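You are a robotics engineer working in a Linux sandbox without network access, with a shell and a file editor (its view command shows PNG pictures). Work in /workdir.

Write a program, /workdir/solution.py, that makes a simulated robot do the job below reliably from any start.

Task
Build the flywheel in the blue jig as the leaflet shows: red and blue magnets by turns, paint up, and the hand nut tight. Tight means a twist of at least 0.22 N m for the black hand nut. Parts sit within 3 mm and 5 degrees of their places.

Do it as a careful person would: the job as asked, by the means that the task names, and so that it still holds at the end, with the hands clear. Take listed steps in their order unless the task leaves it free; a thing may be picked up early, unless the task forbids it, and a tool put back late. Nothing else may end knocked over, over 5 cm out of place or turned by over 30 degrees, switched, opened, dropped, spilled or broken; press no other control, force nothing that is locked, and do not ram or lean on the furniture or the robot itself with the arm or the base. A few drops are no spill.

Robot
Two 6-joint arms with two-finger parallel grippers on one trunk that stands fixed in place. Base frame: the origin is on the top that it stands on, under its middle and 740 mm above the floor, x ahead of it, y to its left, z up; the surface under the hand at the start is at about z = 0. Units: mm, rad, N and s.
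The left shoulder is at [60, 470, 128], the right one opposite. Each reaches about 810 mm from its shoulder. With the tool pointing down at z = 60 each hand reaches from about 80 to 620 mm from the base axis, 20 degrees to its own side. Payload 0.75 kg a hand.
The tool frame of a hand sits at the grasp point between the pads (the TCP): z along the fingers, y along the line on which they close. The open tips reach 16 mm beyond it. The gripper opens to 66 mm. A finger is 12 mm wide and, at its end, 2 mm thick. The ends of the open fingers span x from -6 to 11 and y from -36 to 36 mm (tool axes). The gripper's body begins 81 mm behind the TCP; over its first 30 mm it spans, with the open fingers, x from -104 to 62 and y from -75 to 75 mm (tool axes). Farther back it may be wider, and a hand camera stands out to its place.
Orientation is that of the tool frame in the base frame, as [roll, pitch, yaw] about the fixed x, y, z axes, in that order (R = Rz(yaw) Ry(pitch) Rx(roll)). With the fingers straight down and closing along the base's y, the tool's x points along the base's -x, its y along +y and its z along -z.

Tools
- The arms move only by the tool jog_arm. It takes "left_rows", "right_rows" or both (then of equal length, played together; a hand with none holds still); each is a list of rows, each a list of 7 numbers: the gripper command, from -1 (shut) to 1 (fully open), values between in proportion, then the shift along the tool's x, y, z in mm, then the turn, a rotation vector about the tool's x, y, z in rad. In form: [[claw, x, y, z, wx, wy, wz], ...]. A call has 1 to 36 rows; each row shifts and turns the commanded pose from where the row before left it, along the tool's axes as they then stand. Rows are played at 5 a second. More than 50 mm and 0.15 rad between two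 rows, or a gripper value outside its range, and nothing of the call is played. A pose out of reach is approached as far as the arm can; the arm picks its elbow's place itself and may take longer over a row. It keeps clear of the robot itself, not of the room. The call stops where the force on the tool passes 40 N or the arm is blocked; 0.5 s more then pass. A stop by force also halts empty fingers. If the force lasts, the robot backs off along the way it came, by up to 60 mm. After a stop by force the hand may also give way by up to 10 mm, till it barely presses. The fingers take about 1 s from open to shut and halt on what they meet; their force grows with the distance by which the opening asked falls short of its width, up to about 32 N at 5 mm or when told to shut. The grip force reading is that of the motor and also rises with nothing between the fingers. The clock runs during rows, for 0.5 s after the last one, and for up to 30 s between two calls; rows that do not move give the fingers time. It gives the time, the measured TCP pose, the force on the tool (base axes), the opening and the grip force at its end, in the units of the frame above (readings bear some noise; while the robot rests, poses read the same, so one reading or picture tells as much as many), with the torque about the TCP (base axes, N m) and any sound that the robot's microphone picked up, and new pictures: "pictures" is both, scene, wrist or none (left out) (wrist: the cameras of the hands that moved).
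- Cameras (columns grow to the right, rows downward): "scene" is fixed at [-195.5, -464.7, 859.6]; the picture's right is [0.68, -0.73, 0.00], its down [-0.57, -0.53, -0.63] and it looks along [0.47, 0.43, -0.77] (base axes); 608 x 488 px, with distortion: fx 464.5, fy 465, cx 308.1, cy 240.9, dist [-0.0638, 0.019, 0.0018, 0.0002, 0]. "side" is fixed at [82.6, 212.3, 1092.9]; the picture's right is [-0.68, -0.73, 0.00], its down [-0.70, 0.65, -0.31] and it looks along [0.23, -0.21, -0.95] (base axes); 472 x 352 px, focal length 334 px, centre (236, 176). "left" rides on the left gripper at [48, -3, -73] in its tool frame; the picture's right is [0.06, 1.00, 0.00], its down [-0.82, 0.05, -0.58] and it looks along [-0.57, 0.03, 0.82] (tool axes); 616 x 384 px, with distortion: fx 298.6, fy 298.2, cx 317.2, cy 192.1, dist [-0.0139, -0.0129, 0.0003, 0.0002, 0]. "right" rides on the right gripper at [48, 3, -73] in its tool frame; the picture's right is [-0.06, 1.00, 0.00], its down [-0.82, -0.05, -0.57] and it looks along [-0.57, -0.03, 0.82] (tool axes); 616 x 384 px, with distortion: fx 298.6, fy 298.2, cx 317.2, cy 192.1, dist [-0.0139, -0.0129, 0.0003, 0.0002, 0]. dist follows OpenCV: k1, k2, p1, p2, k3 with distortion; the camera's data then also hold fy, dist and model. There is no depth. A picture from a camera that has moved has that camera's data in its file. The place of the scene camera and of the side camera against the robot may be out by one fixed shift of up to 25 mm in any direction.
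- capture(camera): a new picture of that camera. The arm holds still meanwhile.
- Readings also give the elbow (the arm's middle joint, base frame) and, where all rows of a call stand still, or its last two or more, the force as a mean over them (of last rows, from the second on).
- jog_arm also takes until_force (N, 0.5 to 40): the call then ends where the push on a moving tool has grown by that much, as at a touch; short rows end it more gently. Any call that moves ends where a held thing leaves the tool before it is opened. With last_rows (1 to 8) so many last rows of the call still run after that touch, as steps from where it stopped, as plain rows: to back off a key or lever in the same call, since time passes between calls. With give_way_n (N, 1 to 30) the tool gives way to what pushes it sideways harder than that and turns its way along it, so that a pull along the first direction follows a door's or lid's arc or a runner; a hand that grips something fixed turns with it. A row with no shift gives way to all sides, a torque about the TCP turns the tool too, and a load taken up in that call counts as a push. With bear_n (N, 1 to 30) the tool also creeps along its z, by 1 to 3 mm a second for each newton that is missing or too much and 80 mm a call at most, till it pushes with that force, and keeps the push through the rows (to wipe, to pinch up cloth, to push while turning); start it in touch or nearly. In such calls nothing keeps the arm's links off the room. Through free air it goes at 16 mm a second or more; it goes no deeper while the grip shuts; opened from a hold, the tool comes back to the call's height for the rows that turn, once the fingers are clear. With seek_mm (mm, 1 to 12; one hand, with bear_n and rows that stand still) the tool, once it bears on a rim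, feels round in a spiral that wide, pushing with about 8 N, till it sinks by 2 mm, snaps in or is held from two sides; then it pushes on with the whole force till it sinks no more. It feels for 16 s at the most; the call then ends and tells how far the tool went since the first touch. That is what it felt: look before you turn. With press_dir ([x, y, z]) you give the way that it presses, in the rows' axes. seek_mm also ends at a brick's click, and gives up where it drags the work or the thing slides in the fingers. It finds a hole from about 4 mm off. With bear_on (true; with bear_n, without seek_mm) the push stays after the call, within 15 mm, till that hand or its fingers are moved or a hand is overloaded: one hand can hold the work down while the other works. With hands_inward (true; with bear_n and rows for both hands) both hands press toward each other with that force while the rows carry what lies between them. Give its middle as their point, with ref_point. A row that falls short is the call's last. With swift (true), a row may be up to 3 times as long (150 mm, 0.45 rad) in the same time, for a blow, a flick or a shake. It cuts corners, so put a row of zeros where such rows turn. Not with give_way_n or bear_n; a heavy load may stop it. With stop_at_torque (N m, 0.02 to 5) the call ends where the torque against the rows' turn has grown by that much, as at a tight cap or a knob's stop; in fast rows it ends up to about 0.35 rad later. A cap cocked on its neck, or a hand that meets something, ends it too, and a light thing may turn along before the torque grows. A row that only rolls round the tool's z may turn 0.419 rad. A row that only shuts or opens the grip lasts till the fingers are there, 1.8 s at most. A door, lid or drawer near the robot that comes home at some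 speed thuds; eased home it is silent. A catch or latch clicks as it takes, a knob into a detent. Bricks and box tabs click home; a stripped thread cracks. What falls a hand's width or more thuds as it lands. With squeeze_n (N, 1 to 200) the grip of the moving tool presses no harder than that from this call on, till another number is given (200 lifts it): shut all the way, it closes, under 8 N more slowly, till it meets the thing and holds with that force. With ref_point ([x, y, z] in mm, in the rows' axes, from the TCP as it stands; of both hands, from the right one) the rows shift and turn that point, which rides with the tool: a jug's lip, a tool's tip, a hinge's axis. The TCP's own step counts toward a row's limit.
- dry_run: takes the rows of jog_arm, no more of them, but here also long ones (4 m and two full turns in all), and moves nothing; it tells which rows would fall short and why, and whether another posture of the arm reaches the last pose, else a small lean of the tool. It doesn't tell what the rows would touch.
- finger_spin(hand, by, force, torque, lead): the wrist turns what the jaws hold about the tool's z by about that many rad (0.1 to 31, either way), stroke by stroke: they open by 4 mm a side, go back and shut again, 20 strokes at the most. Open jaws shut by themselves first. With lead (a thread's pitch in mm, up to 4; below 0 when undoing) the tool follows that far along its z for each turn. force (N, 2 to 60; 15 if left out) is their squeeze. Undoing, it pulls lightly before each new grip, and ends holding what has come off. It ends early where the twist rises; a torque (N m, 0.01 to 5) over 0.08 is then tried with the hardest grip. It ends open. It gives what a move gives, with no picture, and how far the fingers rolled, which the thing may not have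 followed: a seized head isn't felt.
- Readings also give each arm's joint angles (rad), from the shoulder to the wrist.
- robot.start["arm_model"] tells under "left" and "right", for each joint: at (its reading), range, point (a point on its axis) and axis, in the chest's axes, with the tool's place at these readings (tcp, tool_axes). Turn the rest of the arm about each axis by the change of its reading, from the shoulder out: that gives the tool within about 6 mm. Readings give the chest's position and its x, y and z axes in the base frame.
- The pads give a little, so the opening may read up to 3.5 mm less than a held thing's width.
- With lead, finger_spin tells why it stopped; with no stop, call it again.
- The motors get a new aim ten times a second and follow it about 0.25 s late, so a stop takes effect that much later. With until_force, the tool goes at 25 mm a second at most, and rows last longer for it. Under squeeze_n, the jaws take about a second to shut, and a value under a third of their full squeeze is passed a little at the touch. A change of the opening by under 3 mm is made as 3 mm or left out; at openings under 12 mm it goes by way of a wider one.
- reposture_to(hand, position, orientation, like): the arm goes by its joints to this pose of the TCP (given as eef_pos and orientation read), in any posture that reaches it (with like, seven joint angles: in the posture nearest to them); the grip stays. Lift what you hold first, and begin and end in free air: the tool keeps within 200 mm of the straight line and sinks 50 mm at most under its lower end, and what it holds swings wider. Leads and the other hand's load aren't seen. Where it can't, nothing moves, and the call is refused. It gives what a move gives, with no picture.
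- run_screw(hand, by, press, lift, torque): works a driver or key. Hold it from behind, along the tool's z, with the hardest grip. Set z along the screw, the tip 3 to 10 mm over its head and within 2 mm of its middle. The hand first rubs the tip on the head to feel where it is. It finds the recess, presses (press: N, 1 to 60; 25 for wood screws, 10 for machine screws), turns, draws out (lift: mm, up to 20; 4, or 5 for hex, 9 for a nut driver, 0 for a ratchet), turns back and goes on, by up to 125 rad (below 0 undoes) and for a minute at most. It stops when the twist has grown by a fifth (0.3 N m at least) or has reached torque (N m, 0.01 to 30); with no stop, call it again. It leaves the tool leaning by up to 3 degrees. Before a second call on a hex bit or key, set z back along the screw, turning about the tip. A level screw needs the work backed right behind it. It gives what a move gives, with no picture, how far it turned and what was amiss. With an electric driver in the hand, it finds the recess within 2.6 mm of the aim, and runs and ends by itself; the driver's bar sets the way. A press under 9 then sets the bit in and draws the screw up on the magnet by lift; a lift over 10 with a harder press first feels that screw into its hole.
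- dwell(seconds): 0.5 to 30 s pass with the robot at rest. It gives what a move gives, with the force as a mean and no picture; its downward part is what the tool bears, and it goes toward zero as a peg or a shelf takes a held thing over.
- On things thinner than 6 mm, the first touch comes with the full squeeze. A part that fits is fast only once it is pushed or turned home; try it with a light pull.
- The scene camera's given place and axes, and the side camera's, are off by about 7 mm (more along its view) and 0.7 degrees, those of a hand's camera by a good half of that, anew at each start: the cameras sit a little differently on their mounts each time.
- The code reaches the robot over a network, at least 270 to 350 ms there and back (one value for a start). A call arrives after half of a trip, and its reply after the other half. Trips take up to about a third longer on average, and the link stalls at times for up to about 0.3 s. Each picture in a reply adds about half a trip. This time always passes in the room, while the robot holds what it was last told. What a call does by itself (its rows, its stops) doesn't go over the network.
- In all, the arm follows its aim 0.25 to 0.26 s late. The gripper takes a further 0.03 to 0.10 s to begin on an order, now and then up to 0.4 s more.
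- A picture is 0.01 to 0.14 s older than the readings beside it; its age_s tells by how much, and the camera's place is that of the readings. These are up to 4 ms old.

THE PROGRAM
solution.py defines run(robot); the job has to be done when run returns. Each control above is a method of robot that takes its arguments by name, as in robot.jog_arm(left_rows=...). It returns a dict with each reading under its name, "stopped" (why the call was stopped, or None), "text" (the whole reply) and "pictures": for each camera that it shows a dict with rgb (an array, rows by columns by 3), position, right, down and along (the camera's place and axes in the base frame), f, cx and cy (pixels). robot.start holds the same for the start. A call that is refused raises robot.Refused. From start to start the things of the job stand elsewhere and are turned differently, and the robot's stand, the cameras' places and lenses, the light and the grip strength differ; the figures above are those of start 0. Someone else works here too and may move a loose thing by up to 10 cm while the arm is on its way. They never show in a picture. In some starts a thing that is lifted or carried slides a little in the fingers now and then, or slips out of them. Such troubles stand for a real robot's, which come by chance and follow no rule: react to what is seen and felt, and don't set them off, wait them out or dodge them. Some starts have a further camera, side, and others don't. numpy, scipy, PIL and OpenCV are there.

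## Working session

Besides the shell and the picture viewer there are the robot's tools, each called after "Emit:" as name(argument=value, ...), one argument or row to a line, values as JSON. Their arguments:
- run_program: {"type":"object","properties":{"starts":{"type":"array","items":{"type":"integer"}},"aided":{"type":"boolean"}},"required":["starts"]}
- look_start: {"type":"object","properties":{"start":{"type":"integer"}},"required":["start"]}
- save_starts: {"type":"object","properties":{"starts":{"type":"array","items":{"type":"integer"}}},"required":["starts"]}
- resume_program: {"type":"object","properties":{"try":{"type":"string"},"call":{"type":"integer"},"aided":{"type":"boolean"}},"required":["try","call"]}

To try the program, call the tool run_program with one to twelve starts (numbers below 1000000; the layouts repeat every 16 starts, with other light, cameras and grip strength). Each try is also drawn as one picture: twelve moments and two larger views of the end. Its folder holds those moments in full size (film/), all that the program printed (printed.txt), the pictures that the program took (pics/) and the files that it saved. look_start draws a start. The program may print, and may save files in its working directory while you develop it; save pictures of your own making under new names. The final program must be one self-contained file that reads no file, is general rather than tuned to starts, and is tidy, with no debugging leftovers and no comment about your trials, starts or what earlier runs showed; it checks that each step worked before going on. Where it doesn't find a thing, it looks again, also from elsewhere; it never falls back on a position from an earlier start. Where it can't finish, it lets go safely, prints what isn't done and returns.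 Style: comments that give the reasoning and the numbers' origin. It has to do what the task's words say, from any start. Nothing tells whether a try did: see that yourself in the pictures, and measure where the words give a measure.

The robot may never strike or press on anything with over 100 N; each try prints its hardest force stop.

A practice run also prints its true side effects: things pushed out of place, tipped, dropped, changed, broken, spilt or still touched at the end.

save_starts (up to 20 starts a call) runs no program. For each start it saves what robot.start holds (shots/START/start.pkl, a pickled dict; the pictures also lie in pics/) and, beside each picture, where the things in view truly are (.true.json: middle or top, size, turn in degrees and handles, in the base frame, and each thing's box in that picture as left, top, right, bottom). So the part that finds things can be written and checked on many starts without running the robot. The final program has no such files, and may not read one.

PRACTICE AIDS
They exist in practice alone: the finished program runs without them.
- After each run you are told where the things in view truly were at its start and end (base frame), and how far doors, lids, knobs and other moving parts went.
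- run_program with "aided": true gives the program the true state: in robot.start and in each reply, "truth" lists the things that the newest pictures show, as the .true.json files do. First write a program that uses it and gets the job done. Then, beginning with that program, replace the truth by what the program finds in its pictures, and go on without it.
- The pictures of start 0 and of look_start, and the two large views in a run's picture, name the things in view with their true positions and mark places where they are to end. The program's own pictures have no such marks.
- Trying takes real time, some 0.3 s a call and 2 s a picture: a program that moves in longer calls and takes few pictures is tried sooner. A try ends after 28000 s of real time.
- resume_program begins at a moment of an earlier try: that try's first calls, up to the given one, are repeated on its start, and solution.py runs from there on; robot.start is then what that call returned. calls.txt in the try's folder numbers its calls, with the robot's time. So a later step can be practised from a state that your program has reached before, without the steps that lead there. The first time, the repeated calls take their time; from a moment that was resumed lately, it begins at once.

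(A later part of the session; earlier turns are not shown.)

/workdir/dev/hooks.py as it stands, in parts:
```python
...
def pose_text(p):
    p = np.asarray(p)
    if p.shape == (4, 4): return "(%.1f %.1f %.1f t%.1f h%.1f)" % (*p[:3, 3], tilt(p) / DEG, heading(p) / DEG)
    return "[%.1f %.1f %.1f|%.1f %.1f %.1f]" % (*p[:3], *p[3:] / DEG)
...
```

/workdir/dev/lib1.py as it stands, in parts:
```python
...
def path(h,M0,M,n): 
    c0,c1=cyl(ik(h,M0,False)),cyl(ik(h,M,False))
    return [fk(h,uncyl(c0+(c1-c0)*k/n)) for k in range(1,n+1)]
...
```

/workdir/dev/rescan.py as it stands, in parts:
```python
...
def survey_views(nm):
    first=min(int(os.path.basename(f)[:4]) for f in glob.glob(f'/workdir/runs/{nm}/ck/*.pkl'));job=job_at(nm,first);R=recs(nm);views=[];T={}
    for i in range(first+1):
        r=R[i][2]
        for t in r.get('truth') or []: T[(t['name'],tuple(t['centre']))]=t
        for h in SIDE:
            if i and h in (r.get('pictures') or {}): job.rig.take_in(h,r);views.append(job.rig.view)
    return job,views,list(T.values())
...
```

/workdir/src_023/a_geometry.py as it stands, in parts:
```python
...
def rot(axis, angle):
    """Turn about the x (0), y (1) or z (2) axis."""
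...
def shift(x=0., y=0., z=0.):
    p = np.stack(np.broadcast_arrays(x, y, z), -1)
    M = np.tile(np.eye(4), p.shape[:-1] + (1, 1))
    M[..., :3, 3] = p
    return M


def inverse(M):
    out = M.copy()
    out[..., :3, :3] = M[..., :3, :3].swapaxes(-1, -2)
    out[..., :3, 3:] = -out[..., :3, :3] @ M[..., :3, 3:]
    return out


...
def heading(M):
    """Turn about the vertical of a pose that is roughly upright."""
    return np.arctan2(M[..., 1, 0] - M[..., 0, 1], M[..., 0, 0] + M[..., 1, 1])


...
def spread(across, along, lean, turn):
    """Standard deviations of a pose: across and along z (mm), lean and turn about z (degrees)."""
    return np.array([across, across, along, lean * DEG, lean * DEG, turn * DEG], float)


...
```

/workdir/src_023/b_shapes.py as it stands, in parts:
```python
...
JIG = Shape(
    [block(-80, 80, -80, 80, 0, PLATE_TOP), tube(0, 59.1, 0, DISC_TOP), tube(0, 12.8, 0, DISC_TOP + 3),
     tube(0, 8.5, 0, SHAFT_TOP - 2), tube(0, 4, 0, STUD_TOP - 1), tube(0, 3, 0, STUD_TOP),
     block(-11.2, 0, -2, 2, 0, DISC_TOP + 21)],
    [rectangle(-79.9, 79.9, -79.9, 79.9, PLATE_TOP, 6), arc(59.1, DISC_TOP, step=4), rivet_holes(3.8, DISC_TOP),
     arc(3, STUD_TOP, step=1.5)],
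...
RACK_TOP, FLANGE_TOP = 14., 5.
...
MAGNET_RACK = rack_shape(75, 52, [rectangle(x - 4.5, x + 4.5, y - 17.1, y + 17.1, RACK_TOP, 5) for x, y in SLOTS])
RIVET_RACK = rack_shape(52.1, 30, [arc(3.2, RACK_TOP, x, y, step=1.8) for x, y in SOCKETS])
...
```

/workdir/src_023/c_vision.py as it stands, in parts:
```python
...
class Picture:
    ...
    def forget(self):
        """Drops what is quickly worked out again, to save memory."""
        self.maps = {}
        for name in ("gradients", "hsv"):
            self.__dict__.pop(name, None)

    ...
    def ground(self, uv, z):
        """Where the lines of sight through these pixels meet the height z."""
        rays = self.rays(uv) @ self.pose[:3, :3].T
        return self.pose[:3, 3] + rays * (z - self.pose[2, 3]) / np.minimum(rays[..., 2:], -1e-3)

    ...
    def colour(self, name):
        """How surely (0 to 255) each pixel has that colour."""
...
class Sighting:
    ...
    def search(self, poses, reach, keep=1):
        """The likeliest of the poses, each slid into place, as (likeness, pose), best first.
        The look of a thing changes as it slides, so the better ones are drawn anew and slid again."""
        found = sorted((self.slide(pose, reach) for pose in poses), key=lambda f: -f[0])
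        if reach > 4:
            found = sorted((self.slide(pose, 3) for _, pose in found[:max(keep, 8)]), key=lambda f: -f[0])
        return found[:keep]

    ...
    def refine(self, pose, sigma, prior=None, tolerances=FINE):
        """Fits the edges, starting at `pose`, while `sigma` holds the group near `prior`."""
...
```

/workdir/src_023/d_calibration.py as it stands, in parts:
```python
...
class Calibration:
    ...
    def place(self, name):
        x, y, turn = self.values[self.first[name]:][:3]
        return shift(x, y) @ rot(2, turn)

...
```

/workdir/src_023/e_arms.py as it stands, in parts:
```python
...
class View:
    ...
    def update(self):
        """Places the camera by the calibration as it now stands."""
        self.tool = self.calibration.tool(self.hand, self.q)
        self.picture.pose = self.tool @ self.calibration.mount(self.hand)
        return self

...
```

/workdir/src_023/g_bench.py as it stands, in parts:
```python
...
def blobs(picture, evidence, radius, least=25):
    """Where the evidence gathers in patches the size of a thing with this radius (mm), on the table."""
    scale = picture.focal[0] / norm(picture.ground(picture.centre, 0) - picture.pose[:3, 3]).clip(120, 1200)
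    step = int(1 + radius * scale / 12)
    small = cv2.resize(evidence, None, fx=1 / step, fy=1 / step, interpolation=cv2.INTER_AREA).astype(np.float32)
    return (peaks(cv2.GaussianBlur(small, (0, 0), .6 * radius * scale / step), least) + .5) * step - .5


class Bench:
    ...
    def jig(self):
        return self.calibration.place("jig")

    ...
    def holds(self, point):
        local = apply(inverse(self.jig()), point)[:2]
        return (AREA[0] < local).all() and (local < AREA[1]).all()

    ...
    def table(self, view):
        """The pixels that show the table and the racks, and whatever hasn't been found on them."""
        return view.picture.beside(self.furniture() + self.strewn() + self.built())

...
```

```bash
cd /workdir && cat src/i_*.py | sed -n 400,800p; cat dev/rescan.py dev/ed.py dev/ck.py
```

```text
        log("   room %.1f" % rooms.max())  #DEV
        return heights[np.argmax(rooms >= min(3.5, rooms.max()))]

    def approach(self, place):
        """Comes to 6 mm over the fit from well above it. The part then goes sideways only while it is clear,
        and each joint's play is taken up the same way as on the last stretch."""
        entry, height = self.held.kind.entry, difference(place, self.tool() @ self.held.pose)[2]
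        rise = max(entry + 14 - height, 0)
        self.move([shift(z=rise) @ self.tool()] * int(rise > 2)
                  + [self.aim(shift(z=z) @ place) for z in (height + rise - 5, entry + 6)], NEAR, look=True)

    def depth(self, place):
        """How far the held part, which may be tipped by what it touches, still is over its seat."""
        pose = inverse(place) @ self.tool() @ self.sense()[0].pose
        log("   depth %.1f" % self.held.kind.rise(pose), pose_text(difference(np.eye(4), pose)))  #DEV
        return self.held.kind.rise(pose) if tilt(pose) < 10 * DEG else np.inf

    def enter(self, place):
        """Lowers the held part into the mouth of its fit; returns whether it went in. The soft arm presses
        with a few newtons only where it doesn't. The nut is turned on the stud, which helps it find the thread."""
        entry, spins = self.held.kind.entry, self.held.hold.spins
        heights = entry + 2.5, entry - 4.5 if entry > 8 else -1
        self.move([self.aim(shift(z=z) @ place) for z in heights], GENTLE, touching=True, look=not spins)
        start = self.arm.q[5]
        if spins:
            self.rig.roll(self.hand, STROKE_END - start, LEAD, look=True, stop_at_torque=.3)
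        entered = self.depth(place) < entry - 1.5
        if spins and not entered:
            self.rig.roll(self.hand, start - self.arm.q[5], LEAD)
        return entered

    def sink(self, place):
        """Takes the held part on down as far as the fingers can; returns whether it got there."""
        height = self.release_height(place)
        for push in (0 if height else 1, 3):
            self.move(self.aim(shift(z=height - push) @ place), GENTLE, touching=True, look=True)
            log("   sink to", height)  #DEV
            depth = self.depth(place)
            if depth < height + 3.5:
                if height:  # the arm eases off, so that it doesn't spring when the fingers open
                    self.move(shift(z=max(height - depth, 0)) @ self.tool(), GENTLE, touching=True)
                return True
        return False

    def insert(self, step, seat):
        """Sets the held part in. Where it sits up on an edge, it is lifted and tried again."""
        held, kind, bench = self.held, self.held.kind, self.bench
        self.travel(self.aim(bench.jig() @ shift(z=kind.hover) @ bench.offset(step) @ seat), look=True)
        held.seat = seat
        for attempt in range(2 * len(PECKS)):
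            jig = self.sight_seat(step)
            place = jig @ bench.offset(step) @ seat
            miss = difference(place, self.tool() @ held.pose)
            log("   over", pose_text(miss))  #DEV
            if norm(miss[3:]) > 10 * DEG or held.misses >= kind.patience:
                break
            if attempt and norm(miss[:2]) < 3 and norm(miss[3:]) < 3 * DEG and miss[2] > kind.entry + 2.5:
                aside = shift(*PECKS[held.misses % len(PECKS)])
                # Once it is in, it is steered to the leaflet's place, which takes its guide round with it.
                inner = jig @ shift(*bench.offset(step)[:2, 3]) @ seat
                if self.enter(aside @ place) and (held.hold.spins or kind.entry < 8 or self.sink(aside @ inner)):
                    bench.seated.append(Part(kind, bench.offset(step) @ seat, tries=held.tries, seat=seat))
                    return self.release()
                held.misses += 1
            self.approach(place)
        raise Trouble(f"the {kind.name} won't go in")

    def inspect(self, part):
        """Looks at a part that has been set in, from the side so that its height shows. Returns the jig's pose."""
        corners = part.kind.shape.corners
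        top = corners[corners[:, 2] > corners[:, 2].max() - 1]
        view = self.look_at(apply(self.bench.jig() @ part.pose, top[::1 + len(top) // 10]), 130 + part.kind.shape.radius,
                            but=part, slant=38 * DEG, unlike=part.shunned)
        part.shunned += (view.picture.pose,)
        return self.sight_jig(part)

    def review(self, jig):
        """A jolt can throw a small part out again, so one that the newest picture doesn't bear out is checked anew."""
        for part in self.bench.seated:
            if part.checked and part.kind.tumbled:
                sighting = self.in_jig(jig, part)
                shown = sighting.usable(sighting.drawn(part.pose, sighting.edges(part.pose))[0]).sum()
                if shown > 22 and sighting.slide(part.pose, 1.2)[0] < .33:
                    log("REVIEW", part.kind.name, pose_text(part.seat), "%d %.2f" % (shown, sighting.slide(part.pose, 1.2)[0]))  #DEV
                    part.checked, part.firm, part.misses = False, False, 0

    def check(self, part):
        """The part's fit in its seat, and the best one for it standing proud or askew."""
        kind, jig = part.kind, self.inspect(part)
        if len(part.shunned) == 1 and not self.bench.has("liner"):  # which covers the magnets
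            self.review(jig)
        sighting = self.in_jig(jig, part)
        seated = sighting.refine(part.pose, spread(.45, .4, .3, 2), tolerances=COARSE[4:])
        seated.likeness = sighting.slide(seated.pose, .1)[0]
        poses = [*shift(z=np.arange(3, kind.entry + 3, 2)) @ part.pose]
        if kind.large:
            poses += [*(shift(z=[0, kind.entry / 2])[:, None] @ kind.leaning(part.pose, (3, 6, 10))).reshape(-1, 4, 4)]
        proud = sighting.best(poses, 1.5, spread(.7, 1.5, 2.5, 3))
        log("   check seated %.2f = %.2f %.2f, %.2f" % (seated.mark, seated.likeness, seated.support, seated.seen), pose_text(difference(part.seat, seated.pose)), "proud %.2f = %.2f %.2f" % (proud.mark, proud.likeness, proud.support), pose_text(difference(part.seat, proud.pose)))  #DEV
        snap("check " + kind.name, sighting, seated.pose)  #DEV
        snap("check proud", sighting, proud.pose)  #DEV
        return seated, proud

    def press(self, part, pose):
        """Presses a part home with the shut fingers, where it stands highest in that pose.
        Returns whether they got down to where its top belongs."""
        kind = part.kind
        top = kind.tops[apply(pose, kind.tops)[:, 2].argmax()]
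        tool = self.planner.press_pose(self.hand, apply(self.bench.jig() @ part.pose, top), part)
        if tool is None:
            return False
        height = max(apply(pose, top)[2] - apply(part.pose, top)[2], 0)
        self.travel(shift(z=max(height, kind.entry) + 10) @ tool, 0, look=True)
        tool = self.sight_jig(part) @ inverse(self.bench.jig()) @ tool
        self.move(shift(z=height + 5) @ tool, NEAR, touching=True)
        # Going 5 mm beyond what the fingers touch presses with 5 to 15 N.
        for _ in range(8):
            goal = max(height - 5, -3.5)
            self.move(shift(z=goal) @ tool, GENTLE, touching=True)
            height = difference(tool, self.tool(), (PAD_MIDDLE, 0, TIP))[2]
            log("   pressed to %.1f of %.1f" % (height, goal))  #DEV
            if goal < -3 or height > goal + 3.5:
                break
        self.withdraw()
        return height < 1.8

    def take_out(self, part, fit):
        """Counts a part that isn't in its seat as loose again."""
        log("TAKE OUT", part.kind.name)  #DEV
        self.bench.seated.remove(part)
        if fit.mark > .2:
            self.bench.loose.append(Part(part.kind, self.bench.jig() @ fit.pose, 9, part.tries))
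        else:
            self.search(part.kind, self.bench.jig()[:3, 3], 120)

    def settle(self, part):
        """Makes sure that a part which has been let go sits in its seat."""
        seated, proud = self.check(part)
        better = proud.mark > 1.15 * seated.mark and part.kind.rise(inverse(part.seat) @ proud.pose) > 3
        # An empty hole passes for a rivet with up to 0.12. The larger parts' edges are fainter, but they can be felt.
        least = .2 if part.kind.tumbled else .08 if part.firm else .15
        if seated.mark > least and (part.firm or not better):
            part.settle(seated.pose)
            part.checked = True
        elif part.misses < 2:
            part.misses += 1
            part.firm = part.firm or self.press(part, proud.pose if better else part.pose)
        elif part.kind.name == "nut":
            raise Defeat("the nut is tight, but doesn't seem to be down on the bar")
        else:
            self.take_out(part, proud)

    def stroke_start(self, tools):
        """Of these poses of the tool, the one from which the wrist can turn farthest."""
        angles = self.rig.calibration.joints(self.hand, tools)[:, 5]
        best = abs(angles - STROKE_START).argmin()
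        return best, angles[best]

    def tighten(self):
        """Turns on in small steps till the twist is reached; returns whether it was."""
        for count in range(30):
            self.rig.roll(self.hand, .025)
            log("   twist %.2f q6 %.3f" % (self.arm.twist, self.arm.q[5]), level=2)  #DEV
            if self.arm.twist > TIGHT:
                return True
            if self.arm.q[5] > 3 or count > 12 and self.arm.twist < .2:
                break
        return False

    def screw(self, nut):
        """Runs the nut down the stud stroke by stroke, each time gripped in two of its notches, and tightens it."""
        kind, hold, sighting = nut.kind, nut.kind.holds[0], self.in_jig(self.inspect(nut), nut)
        poses = shift(z=np.arange(0, 14, 2))[:, None] @ nut.seat @ turns(6, 60 * DEG)
        fit = sighting.best(poses.reshape(-1, 4, 4), 1.5, spread(.5, 1.5, 1.5, 5))
        log("   nut %.2f" % fit.mark, pose_text(difference(nut.seat, fit.pose)))  #DEV
        snap("nut", sighting, fit.pose)  #DEV
        if fit.mark < .12 or fit.pose[2, 3] > nut.seat[2, 3] + kind.entry + 1:
            nut.misses += 1
            return self.take_out(nut, fit) if nut.misses > 1 else None
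        nut.pose, jig = shift(z=fit.pose[2, 3]) @ rot(2, heading(fit.pose)), self.bench.jig()
        # The thread is six turns long, which makes eight strokes.
        for stroke in range(12):
            grips = inverse(jig) @ hold_poses(hold, Part(kind, jig @ nut.pose), None)
            best, start = self.stroke_start(jig @ grips)
            if stroke:
                self.rig.roll(self.hand, start - self.arm.q[5])
            else:
                self.travel(jig @ shift(z=24) @ grips[best], hold.width + 13, look=True)
                jig = self.sight_jig()
            self.move([jig @ shift(z=z) @ grips[best] for z in ([0] if stroke else [18, 0])], NEAR, touching=True)
            log("   stroke", stroke, pose_text(difference(jig @ grips[best], self.tool())), "nut %.1f" % (nut.pose[2, 3] - nut.seat[2, 3]))  #DEV
            if not self.closes_on(hold):
                raise Trouble("the fingers didn't close on the nut")
            start, left = self.arm.q[5], nut.pose[2, 3] - nut.seat[2, 3]
            # Near the end the wrist goes slower, as the stop comes late.
            if self.rig.roll(self.hand, STROKE_END - start, LEAD, pace=1 if left > 3 else .5, stop_at_torque=.15):
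                nut.firm = self.tighten()
            turn = self.arm.q[5] - start
            down = left if nut.firm else min(LEAD * turn / (2 * np.pi), left)
            nut.pose = shift(z=-down) @ rot(2, -turn) @ nut.pose
            log("   turned %.2f" % turn, "twist %.2f" % self.arm.twist)  #DEV
            self.rig.grip(self.hand, hold.width + 13)
            if nut.firm:
                break
        self.withdraw()


class Builder(Fitter):
    """Follows the leaflet."""

    def seating(self, part, seats, hands):
        """The best plan that takes a part straight into a seat, or None."""
        kind = part.kind
        order = np.arange(len(seats)) // kind.symmetry * (.6 if kind.name == "rivet" else 0)
        goals = (self.bench.jig() @ shift(z=kind.drops)[:, None] @ seats).reshape(-1, 4, 4)
        costs = grid(1.5 * np.arange(len(kind.drops)), order).sum(1)
        plans = [self.planner.plan(hand, part, self.planner.grips(hand, part, True), goals, costs) for hand in hands]
        return min((plan for plan in plans if plan), key=lambda plan: plan.cost + (plan.hand == "left"), default=None)

    def staging(self, part, seats, hands):
        """The best plan that stands a part on the table, where a new grip can take it into a seat, or None."""
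        found = []
        for hand in hands:
            for plan in islice(self.planner.stagings(hand, part), 5):
                staged = Part(part.kind, plan.spot)
                with self.bench.without(part):
                    onward = self.seating(staged, seats, SIDE)
                if onward:
                    plan.cost += onward.cost
                    found.append(plan)
                if sum(plan.hand == hand for plan in found) > 1:
                    break
        return min(found, key=lambda plan: plan.cost, default=None)

    def choose(self, part, seats, hands):
        """The plan for a part, or None. A detour has to be much easier than the straight way."""
        direct = self.seating(part, seats, hands)
        if direct and direct.cost < 4 + 3 * part.tries:
            return direct
        detour = self.staging(part, seats, hands)
        if not direct and not detour and not part.hold:
            # What can't be stood up at once, as when it is upside down, is first laid on its side.
            plans = (plan for hand in hands for attitude in part.kind.laid for plan in self.planner.stagings(hand, part, attitude))
            return next(plans, None)
        return detour if detour and (not direct or detour.cost < direct.cost + 1 - 3 * part.tries) else direct

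    def fetch(self, step):
        """Takes up a part for the step, if it is where it was last seen."""
        kind, bench = KINDS[step.name], self.bench
        parts = [part for part in bench.loose if part.kind is kind]
        if not parts and bench.doubtful[kind.name]:
            part = bench.doubtful[kind.name].pop(0)
            self.use(nearer_hands(part.middle())[0])
            self.confirm([part])
            return
        if not parts:
            for _ in range(3):
                if self.search(kind, bench.jig()[:3, 3], 600):
                    return
                # It has to be somewhere, so what was turned down gets another chance, with less asked of it.
                bench.mistaken = []
                bench.least_marks[kind.name] = max(.8 * bench.least_marks[kind.name], .09)
            raise Defeat(f"no {kind.name} was found")
        part = max(parts, key=lambda p: p.likeness - len(p.shunned) / 3)
        seats = bench.offset(step) @ bench.free_seats(step)
        hands = nearer_hands(part.middle())
        plan = self.choose(part, seats, hands)
        log("PART", kind.name, "%.2f" % part.likeness, pose_text(part.pose), plan and (plan.hand, round(float(plan.cost), 1)))  #DEV
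        self.use(plan.hand if plan else hands[0])
        if part.misses > 2 or not self.examine(part, part.pose @ plan.grip if plan else None):
            # It was a stain, or someone has moved it, by 100 mm at most.
            bench.loose.remove(part)
            bench.mistaken.append(part)
            self.search(kind, part.middle(), 120)
            return
        part.tries += 1
        plan = self.choose(part, seats, [self.hand])
        if not plan:
            part.misses, part.likeness = part.misses + 1, .2
            raise Trouble(f"the {kind.name} can't be reached")
        log("   plan cost %.1f" % plan.cost, "lean %.0f" % (180 - tilt(part.pose @ plan.grip) / DEG), "opening", plan.opening, "goal", plan.goal if plan.spot is None else pose_text(plan.spot))  #DEV
        self.pick(part, plan)

    def deliver(self, step):
        """Sets the held part in, or puts it down for a better grip."""
        held, seats = self.held, self.bench.free_seats(step)
        plan = held.misses < held.kind.patience and self.choose(held, self.bench.offset(step) @ seats, [self.hand])
        log("   deliver", plan and ("cost %.1f" % plan.cost, pose_text(seats[plan.goal % len(seats)]) if plan.spot is None else "spot " + pose_text(plan.spot)))  #DEV
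        if not plan:
            self.lay_down()
        elif plan.spot is not None:
            self.put_down(plan.spot)
        elif held.hold.spins:
            self.insert(step, seats[self.stroke_start(self.aim(self.bench.jig() @ seats))[0]])
        else:
            self.insert(step, seats[plan.goal % len(seats)])

    def recover(self):
        """Gets the hand clear after a trouble, and keeps hold of the part if it is still there."""
        held, where = self.held, self.tool()[:3, 3] * (1, 1, 0)
        if held and self.rig.grip(self.hand, 0) > max(held.hold.width - 4.5, .8):
            held.seat = None
            self.withdraw()
            self.rig.look(self.hand)
            return self.feel(anew=True)
        self.held, self.arm.load = None, []
        if held and held.seat is not None:  # it fell over its seat, and may well be in it
            self.bench.seated.append(Part(held.kind, held.seat, tries=held.tries, seat=held.seat))
        if not held and not self.arm.asked and self.arm.opening > .8:
            self.rig.grip(self.hand, self.arm.opening + 2 * RELEASE)
        self.withdraw()
        if held and held.seat is None:
            self.search(held.kind, where, 120)

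    def next_step(self):
        """The held part's step, else the first that is unfinished, else None."""
        busy = [self.held] if self.held else [part for part in self.bench.seated if not part.checked]
        return next((step for step in STEPS if any(part.kind.name == step.name for part in busy)
                     or not self.held and len(self.bench.free_seats(step))), None)

    def advance(self, step):
        """Does the next thing that the step needs."""
        unchecked = next((part for part in self.bench.seated if not part.checked), None)
        if self.held:
            self.deliver(step)
        elif unchecked is None:
            self.fetch(step)
        elif unchecked.kind.name == "nut" and not unchecked.firm:
            self.screw(unchecked)
        else:
            self.settle(unchecked)

    def build(self):
        # A part that goes in at once takes three rounds: to fetch, deliver and check it.
        rounds, troubled = {step.name: 10 * len(step.seats) + 20 for step in STEPS}, False
        while step := self.next_step():
            rounds[step.name] -= 1
            if rounds[step.name] < 0:
                raise Defeat(f"the {step.name} couldn't be set in")
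            dev_checkpoint(self, troubled)  #DEV
            try:
                if troubled:
                    troubled = False
                    self.recover()
                else:
                    self.advance(step)
            except Trouble as trouble:  #DEV
                dev_trouble(trouble)  #DEV
                troubled = True  #DEV
            except Trouble:
                troubled = True
            except (ValueError, IndexError, TypeError, AttributeError, KeyError, NameError, np.linalg.LinAlgError):  #DEV
                dev_trouble("CRASH " + traceback.format_exc())  #DEV
                troubled = True  #DEV

    def finish(self):
        """Puts down what is still held, and takes the hand clear."""
        for _ in range(3):
            with suppress(Trouble, Defeat):
                if self.held or not self.arm.asked:
                    self.recover()
                if self.held:
                    self.lay_down()
                self.withdraw()
                return self.park()

    def missing(self):
        counts = {step.name: len(step.seats) - sum(p.checked and p.kind.name == step.name for p in self.bench.seated) for step in STEPS}
        return ", ".join(f"{count} x {name}" for name, count in counts.items() if count)


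def run(robot):
    robot = dev_wrap(robot)  #DEV
    builder = Builder(robot)
    try:
        if not dev_resume(builder):  #DEV
            builder.survey()  #DEV
        builder.survey()  #FINAL
        builder.build()
        print("The flywheel is built and the nut is tight.")
    except (Trouble, Defeat) as trouble:
        print(f"Not done, because {trouble}. Not in place: {builder.missing()}.")
    finally:
        builder.finish()
        dev_end(builder)  #DEV
"""rescan.py RUNGLOB [kinds]: the survey's scan anew, against the truth"""
from ck import *
N={'flywheel cup':'cup','flywheel hub':'hub','steel rivet':'rivet','magnet cage':'cage','red magnet':'red magnet','blue magnet':'blue magnet','magnet liner':'liner','clamp bar':'bar','hand nut':'nut','black hand nut':'nut'}
def survey_views(nm):
    first=min(int(os.path.basename(f)[:4]) for f in glob.glob(f'/workdir/runs/{nm}/ck/*.pkl'));job=job_at(nm,first);R=recs(nm);views=[];T={}
    for i in range(first+1):
        r=R[i][2]
        for t in r.get('truth') or []: T[(t['name'],tuple(t['centre']))]=t
        for h in SIDE:
            if i and h in (r.get('pictures') or {}): job.rig.take_in(h,r);views.append(job.rig.view)
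    return job,views,list(T.values())
if __name__=='__main__':
  for run in sorted(glob.glob('/workdir/runs/'+sys.argv[1])):
    nm=os.path.basename(run);job,views,T=survey_views(nm);b=job.bench;kinds=sys.argv[2:] or list(KINDS)
    order=list(KINDS);b.loose=[p for p in b.loose if p.kind.name not in kinds];out=[]
    for name in kinds:
        kind=KINDS[name];n=sum(len(s.seats) for s in STEPS if s.name==name);tt=[t for t in T if N.get(t['name'])==name]
        got=b.judge(kind,[f for v in views for f in b.candidates(v,kind)],views);b.loose+=got[:n]
        out.append(name+':')
        for p in got[:n+5]: out.append('%.2f'%p.likeness+('' if any(norm(p.middle()[:2]-t['centre'][:2])<20 for t in tt) else '!(%d,%d)'%tuple(p.middle()[:2])))
        out+=['MISSED %s t%s'%(t['centre'],t['tilt']) for t in tt if not any(norm(p.middle()[:2]-t['centre'][:2])<20 for p in got)]
    print(nm[9:],len(views),*out,flush=True)
def sub(f,a,b):
    f='/workdir/src/'+[n for n in __import__('os').listdir('/workdir/src') if n.startswith(f+'_')][0] if len(f)==1 else f
    s=open(f).read();assert s.count(a)==1,(f,a,s.count(a));open(f,'w').write(s.replace(a,b))
def between(f,a,b,new):
    f='/workdir/src/'+[n for n in __import__('os').listdir('/workdir/src') if n.startswith(f+'_')][0] if len(f)==1 else f
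    s=open(f).read();assert s.count(a)==1,(f,a,s.count(a));i=s.index(a);j=s.index(b,i+len(a)) if b else len(s);open(f,'w').write(s[:i]+new+s[j:])
"""job_at(run, call): job from the newest checkpoint <= call, with the readings and the view of that call"""
from core import *
from replay import records
import os
_log,_snap=log,snap
exec(open('/workdir/dev/hooks.py').read());_D['replay']=True
_R={}
def recs(run):
    if run not in _R: _R.clear();_R[run]=list(records(run))
    return _R[run]
class Fake: pass
def job_at(run,call,ck=None):
    R=recs(run);rb=Fake();rb.start=R[0][2];job=Builder(rb)
    cks=[int(os.path.basename(f)[:4]) for f in glob.glob(f'/workdir/runs/{run}/ck/*.pkl')]
    ck=ck or max([c for c in cks if c<=call] or [min(cks)])
    dev_load(job,pickle.load(open(glob.glob(f'/workdir/runs/{run}/ck/%04d.pkl'%ck)[0],'rb')))
    r=R[call][2];h=next((h for h in SIDE if h+'_rows' in R[call][1]),job.hand);job.hand=h;job.rig.take_in(h,r);job.reply=r;_D['calls']=call
    return job
def pictured(run,a=0,b=10**9): return [i for i,r in enumerate(recs(run)) if a<=i<=b and i and r[2].get('pictures')]
import core as _core
_core.pose_text=pose_text
```

```bash
cd /workdir/dev && export OMP_NUM_THREADS=1 && cat > racks.py <<'E'
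"""racks.py RUNGLOB: find_rack anew"""
from rescan import *
for run in sorted(glob.glob('/workdir/runs/'+sys.argv[1])):
    nm=os.path.basename(run);job,views,T=survey_views(nm);b=job.bench
    had={n:pose_text(inverse(b.jig())@b.calibration.place(n)) for n in b.fixtures if n!='jig'}
    b.fixtures={'jig':JIG};b.loose=[]
    print(nm,had)
    for name,shape in (("magnet rack", MAGNET_RACK), ("rivet rack", RIVET_RACK)):
        out=[]
        for i,view in enumerate(views):
            picture, sighting = view.update().picture, view.sighting(shape)
            for uv in blobs(picture, picture.colour("cream") * b.table(view), shape.radius * .7, 15)[:3]:
                point = picture.ground(uv, RACK_TOP)
                if b.holds(point):
                    likeness, pose = sighting.search([shift(*point[:2]) @ rot(2, heading(b.jig()))], 60)[0]
                    fit = sighting.refine(pose, spread(3, 2, .5, 2))
                    out.append((likeness*fit.support,'%d%s %.2f %.2f %.2f (%d,%d)'%(i,view.hand[0],likeness,fit.support,fit.seen,*(inverse(b.jig())@fit.pose)[:2,3])))
            picture.forget()
        print('  ',name,[o[1] for o in sorted(out,reverse=True)[:7]],flush=True)
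E
timeout 550 python3 racks.py '022_*'
```

```text
022_start112 {'magnet rack': '(9.9 -189.6 0.0 t0.0 h0.0)', 'rivet rack': '(24.4 -336.3 0.0 t0.0 h0.1)'}
   magnet rack ['18l 0.75 0.86 0.71 (10,-189)', '17l 0.73 0.84 0.68 (9,-189)', '15r 0.69 0.81 0.52 (9,-189)', '11r 0.62 0.86 0.38 (11,-188)', '4r 0.65 0.76 0.59 (9,-190)', '8r 0.63 0.76 0.56 (-32,-190)', '20l 0.58 0.79 0.45 (-32,-190)']
   rivet rack ['10r 0.80 0.95 0.64 (23,-336)', '16r 0.85 0.87 0.75 (23,-336)', '9r 0.73 0.90 0.49 (24,-336)', '12r 0.66 0.96 0.37 (26,-333)', '8r 0.70 0.87 0.45 (24,-334)', '16r 0.43 0.47 0.46 (29,-216)', '17l 0.48 0.39 0.92 (31,-166)']
022_start113 {'magnet rack': '(9.6 -189.6 0.0 t0.0 h0.0)', 'rivet rack': '(24.6 -334.4 0.0 t0.0 h0.0)'}
   magnet rack ['2r 0.63 0.85 0.38 (9,-189)', '21l 0.72 0.75 0.84 (10,-188)', '20l 0.73 0.71 1.00 (9,-189)', '11r 0.67 0.68 0.65 (9,-189)', '18r 0.57 0.68 0.61 (-32,-189)', '10r 0.54 0.65 0.50 (-32,-189)', '4r 0.55 0.64 0.55 (9,-189)']
   rivet rack ['9r 0.92 0.96 1.00 (24,-334)', '10r 0.93 0.95 1.00 (24,-334)', '11r 0.92 0.96 1.00 (24,-334)', '7r 0.67 0.85 0.44 (25,-334)', '15r 0.47 0.79 0.25 (24,-335)', '4r 0.47 0.43 0.72 (31,-165)', '9r 0.41 0.47 0.45 (31,-211)']
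022_start114 {'magnet rack': '(9.5 -189.5 0.0 t0.0 h-0.0)', 'rivet rack': '(25.4 -333.7 0.0 t0.0 h0.0)'}
   magnet rack ['22l 0.71 0.74 0.99 (10,-189)', '10r 0.63 0.78 0.50 (9,-188)', '21l 0.71 0.68 0.99 (10,-189)', '4r 0.58 0.64 0.62 (9,-189)', '7r 0.50 0.65 0.43 (9,-189)', '17r 0.52 0.55 0.57 (-32,-189)', '23l 0.50 0.56 0.64 (-74,-189)']
   rivet rack ['10r 0.87 0.90 0.83 (25,-333)', '19r 0.68 0.85 0.47 (25,-334)', '20r 0.57 0.95 0.28 (27,-331)', '11r 0.39 0.61 0.24 (-9,-208)', '21l 0.46 0.35 0.97 (-12,-162)', '10r 0.42 0.37 0.64 (33,-210)', '22l 0.39 0.38 1.00 (15,-321)']
022_start115 {'magnet rack': '(10.7 -190.2 0.0 t0.0 h0.1)', 'rivet rack': '(26.2 -335.0 0.0 t0.0 h0.0)'}
   magnet rack ['14r 0.60 0.82 0.33 (10,-189)', '10r 0.62 0.79 0.77 (11,-190)', '18l 0.60 0.82 1.00 (9,-189)', '3r 0.57 0.78 0.37 (9,-189)', '8r 0.48 0.92 0.91 (10,-190)', '19l 0.53 0.77 0.46 (10,-189)', '20l 0.51 0.70 0.42 (-73,-189)']
   rivet rack ['10r 0.92 0.93 0.98 (26,-334)', '8r 0.83 0.92 0.75 (25,-335)', '7r 0.47 0.54 0.34 (33,-167)', '19l 0.48 0.42 0.62 (-12,-166)', '4r 0.38 0.42 0.52 (32,-166)', '18l 0.41 0.34 1.00 (36,-165)', '10r 0.38 0.35 0.83 (38,-204)']
022_start116 {'magnet rack': '(9.6 -189.7 0.0 t0.0 h0.0)', 'rivet rack': '(25.1 -334.9 0.0 t0.0 h0.0)'}
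   magnet rack ['8r 0.82 0.89 0.69 (10,-190)', '13r 0.74 0.85 0.57 (9,-190)', '4r 0.68 0.78 0.65 (10,-189)', '21l 0.67 0.74 0.70 (10,-189)', '2r 0.56 0.83 0.30 (51,-189)', '9r 0.44 0.86 0.22 (9,-190)', '20l 0.47 0.77 0.69 (9,-189)']
   rivet rack ['8r 0.85 0.91 0.77 (25,-335)', '19r 0.85 0.88 0.82 (25,-334)', '14r 0.81 0.85 0.81 (24,-334)', '9r 0.77 0.89 0.55 (24,-334)', '10r 0.54 0.98 0.24 (25,-335)', '19r 0.53 0.61 0.42 (-12,-212)', '13r 0.53 0.50 0.70 (-13,-168)']
022_start117 {'magnet rack': '(10.2 -190.3 0.0 t0.0 h-0.0)', 'rivet rack': '(25.5 -335.1 0.0 t0.0 h-0.1)'}
   magnet rack ['19r 0.78 0.91 0.90 (10,-190)', '16r 0.72 0.88 0.47 (10,-190)', '23l 0.69 0.86 0.48 (9,-189)', '9r 0.68 0.86 0.48 (10,-189)', '10r 0.70 0.83 0.56 (10,-190)', '15r 0.66 0.89 0.43 (9,-190)', '22l 0.66 0.86 0.48 (9,-189)']
   rivet rack ['9r 0.92 0.95 0.97 (25,-335)', '19r 0.84 0.90 0.81 (25,-334)', '7r 0.63 0.80 0.44 (25,-335)', '17r 0.22 0.91 0.34 (26,-334)', '21l 0.42 0.42 0.67 (-12,-164)', '13r 0.41 0.41 0.53 (-12,-166)', '4r 0.31 0.47 0.40 (34,-168)']
022_start118 {'magnet rack': '(9.3 -189.5 0.0 t0.0 h-0.1)', 'rivet rack': '(24.7 -334.9 0.0 t0.0 h-0.0)'}
   magnet rack ['4r 0.81 0.88 0.78 (9,-189)', '15r 0.74 0.93 0.59 (9,-189)', '22l 0.78 0.82 0.90 (10,-189)', '23l 0.75 0.76 1.00 (9,-188)', '24l 0.72 0.78 0.76 (10,-188)', '25l 0.71 0.78 0.76 (10,-188)', '20r 0.61 0.83 0.39 (10,-189)']
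   rivet rack ['16r 0.90 0.96 0.87 (23,-334)', '15r 0.83 0.91 0.77 (24,-334)', '9r 0.74 0.82 0.60 (24,-334)', '8r 0.42 0.88 0.19 (24,-333)', '18r 0.45 0.83 0.25 (-14,-334)', '10r 0.43 0.50 0.36 (-14,-213)', '24l 0.50 0.42 0.76 (31,-163)']
022_start119 {'magnet rack': '(10.7 -190.0 0.0 t0.0 h0.1)', 'rivet rack': '(26.0 -334.8 0.0 t0.0 h0.0)'}
   magnet rack ['4r 0.74 0.78 0.83 (10,-190)', '19l 0.74 0.77 0.85 (10,-189)', '14r 0.61 0.93 0.33 (10,-189)', '15r 0.73 0.78 0.72 (10,-190)', '20l 0.72 0.77 0.70 (10,-189)', '9r 0.65 0.83 0.49 (11,-190)', '21l 0.62 0.78 0.44 (10,-189)']
   rivet rack ['9r 0.86 0.86 0.80 (25,-334)', '10r 0.72 0.93 0.48 (26,-334)', '7r 0.77 0.86 0.65 (25,-334)', '15r 0.53 0.96 0.25 (25,-335)', '10r 0.51 0.58 0.45 (-11,-211)', '19l 0.48 0.51 1.00 (19,-335)', '20l 0.46 0.36 0.95 (-11,-162)']
022_start121 {'magnet rack': '(10.0 -189.8 0.0 t0.0 h0.1)', 'rivet rack': '(24.5 -335.1 0.0 t0.0 h0.0)'}
   magnet rack ['8r 0.84 0.81 0.98 (10,-190)', '18r 0.73 0.82 0.62 (9,-189)', '21l 0.69 0.66 0.97 (10,-188)', '2r 0.59 0.77 0.42 (10,-189)', '4r 0.58 0.73 0.53 (9,-189)', '9r 0.44 0.80 0.34 (8,-189)', '20l 0.55 0.61 0.58 (9,-188)']
   rivet rack ['15r 0.91 0.92 1.00 (23,-335)', '8r 0.93 0.89 0.97 (25,-335)', '9r 0.76 0.88 0.56 (24,-334)', '9r 0.76 0.88 0.56 (24,-334)', '16r 0.59 0.98 0.55 (23,-334)', '10r 0.34 0.90 0.12 (32,-211)', '16r 0.48 0.55 0.46 (30,-213)']
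022_start125 {'magnet rack': '(9.6 -189.9 0.0 t0.0 h-0.0)', 'rivet rack': '(24.8 -335.1 0.0 t0.0 h0.0)'}
   magnet rack ['8r 0.81 0.86 0.74 (10,-190)', '20l 0.69 0.75 0.72 (10,-189)', '21l 0.68 0.73 0.69 (10,-189)', '4r 0.63 0.69 0.69 (9,-190)', '2r 0.51 0.77 0.30 (10,-189)', '9r 0.39 0.67 0.26 (9,-195)', '14r 0.39 0.60 0.27 (-74,-190)']
   rivet rack ['9r 0.86 0.96 0.80 (24,-335)', '19r 0.79 0.95 0.63 (24,-334)', '14r 0.82 0.90 0.98 (24,-335)', '13r 0.44 0.96 0.19 (25,-335)', '8r 0.56 0.63 0.69 (-14,-334)', '9r 0.39 0.47 0.39 (32,-213)', '21l 0.47 0.39 0.92 (-10,-161)']
022_start126 {'magnet rack': '(9.7 -190.0 0.0 t0.0 h-0.0)', 'rivet rack': '(25.0 -334.8 0.0 t0.0 h-0.0)'}
   magnet rack ['8r 0.82 0.79 0.95 (10,-189)', '22l 0.69 0.82 0.66 (9,-189)', '4r 0.59 0.84 0.56 (9,-189)', '24l 0.63 0.79 0.60 (9,-189)', '14r 0.60 0.76 0.43 (10,-189)', '23l 0.62 0.71 0.63 (10,-188)', '2r 0.59 0.73 0.40 (10,-188)']
   rivet rack ['8r 0.89 0.97 0.88 (24,-334)', '14r 0.92 0.89 0.99 (25,-334)', '21r 0.58 0.91 0.29 (25,-335)', '9r 0.56 0.88 0.31 (24,-334)', '4r 0.53 0.45 0.76 (32,-166)', '13r 0.48 0.47 0.42 (-12,-167)', '22l 0.47 0.44 0.88 (32,-166)']
022_start127 {'rivet rack': '(25.4 -333.3 0.0 t0.0 h-0.2)'}
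   magnet rack ['18l 0.68 0.81 0.70 (9,-190)', '19l 0.70 0.75 0.72 (10,-189)', '9r 0.67 0.76 0.44 (10,-188)', '12r 0.56 0.89 0.32 (10,-191)', '2r 0.56 0.82 0.30 (52,-190)', '16r 0.49 0.91 0.36 (10,-191)', '21l 0.55 0.80 0.36 (-32,-189)']
   rivet rack ['18l 0.81 0.92 0.92 (24,-335)', '9r 0.83 0.89 0.64 (25,-333)', '10r 0.58 0.89 0.32 (26,-331)', '7r 0.35 0.90 0.14 (-54,-333)', '11r 0.51 0.51 0.60 (-12,-213)', '8r 0.44 0.51 0.28 (32,-166)', '16r 0.41 0.48 0.51 (-13,-217)']
```

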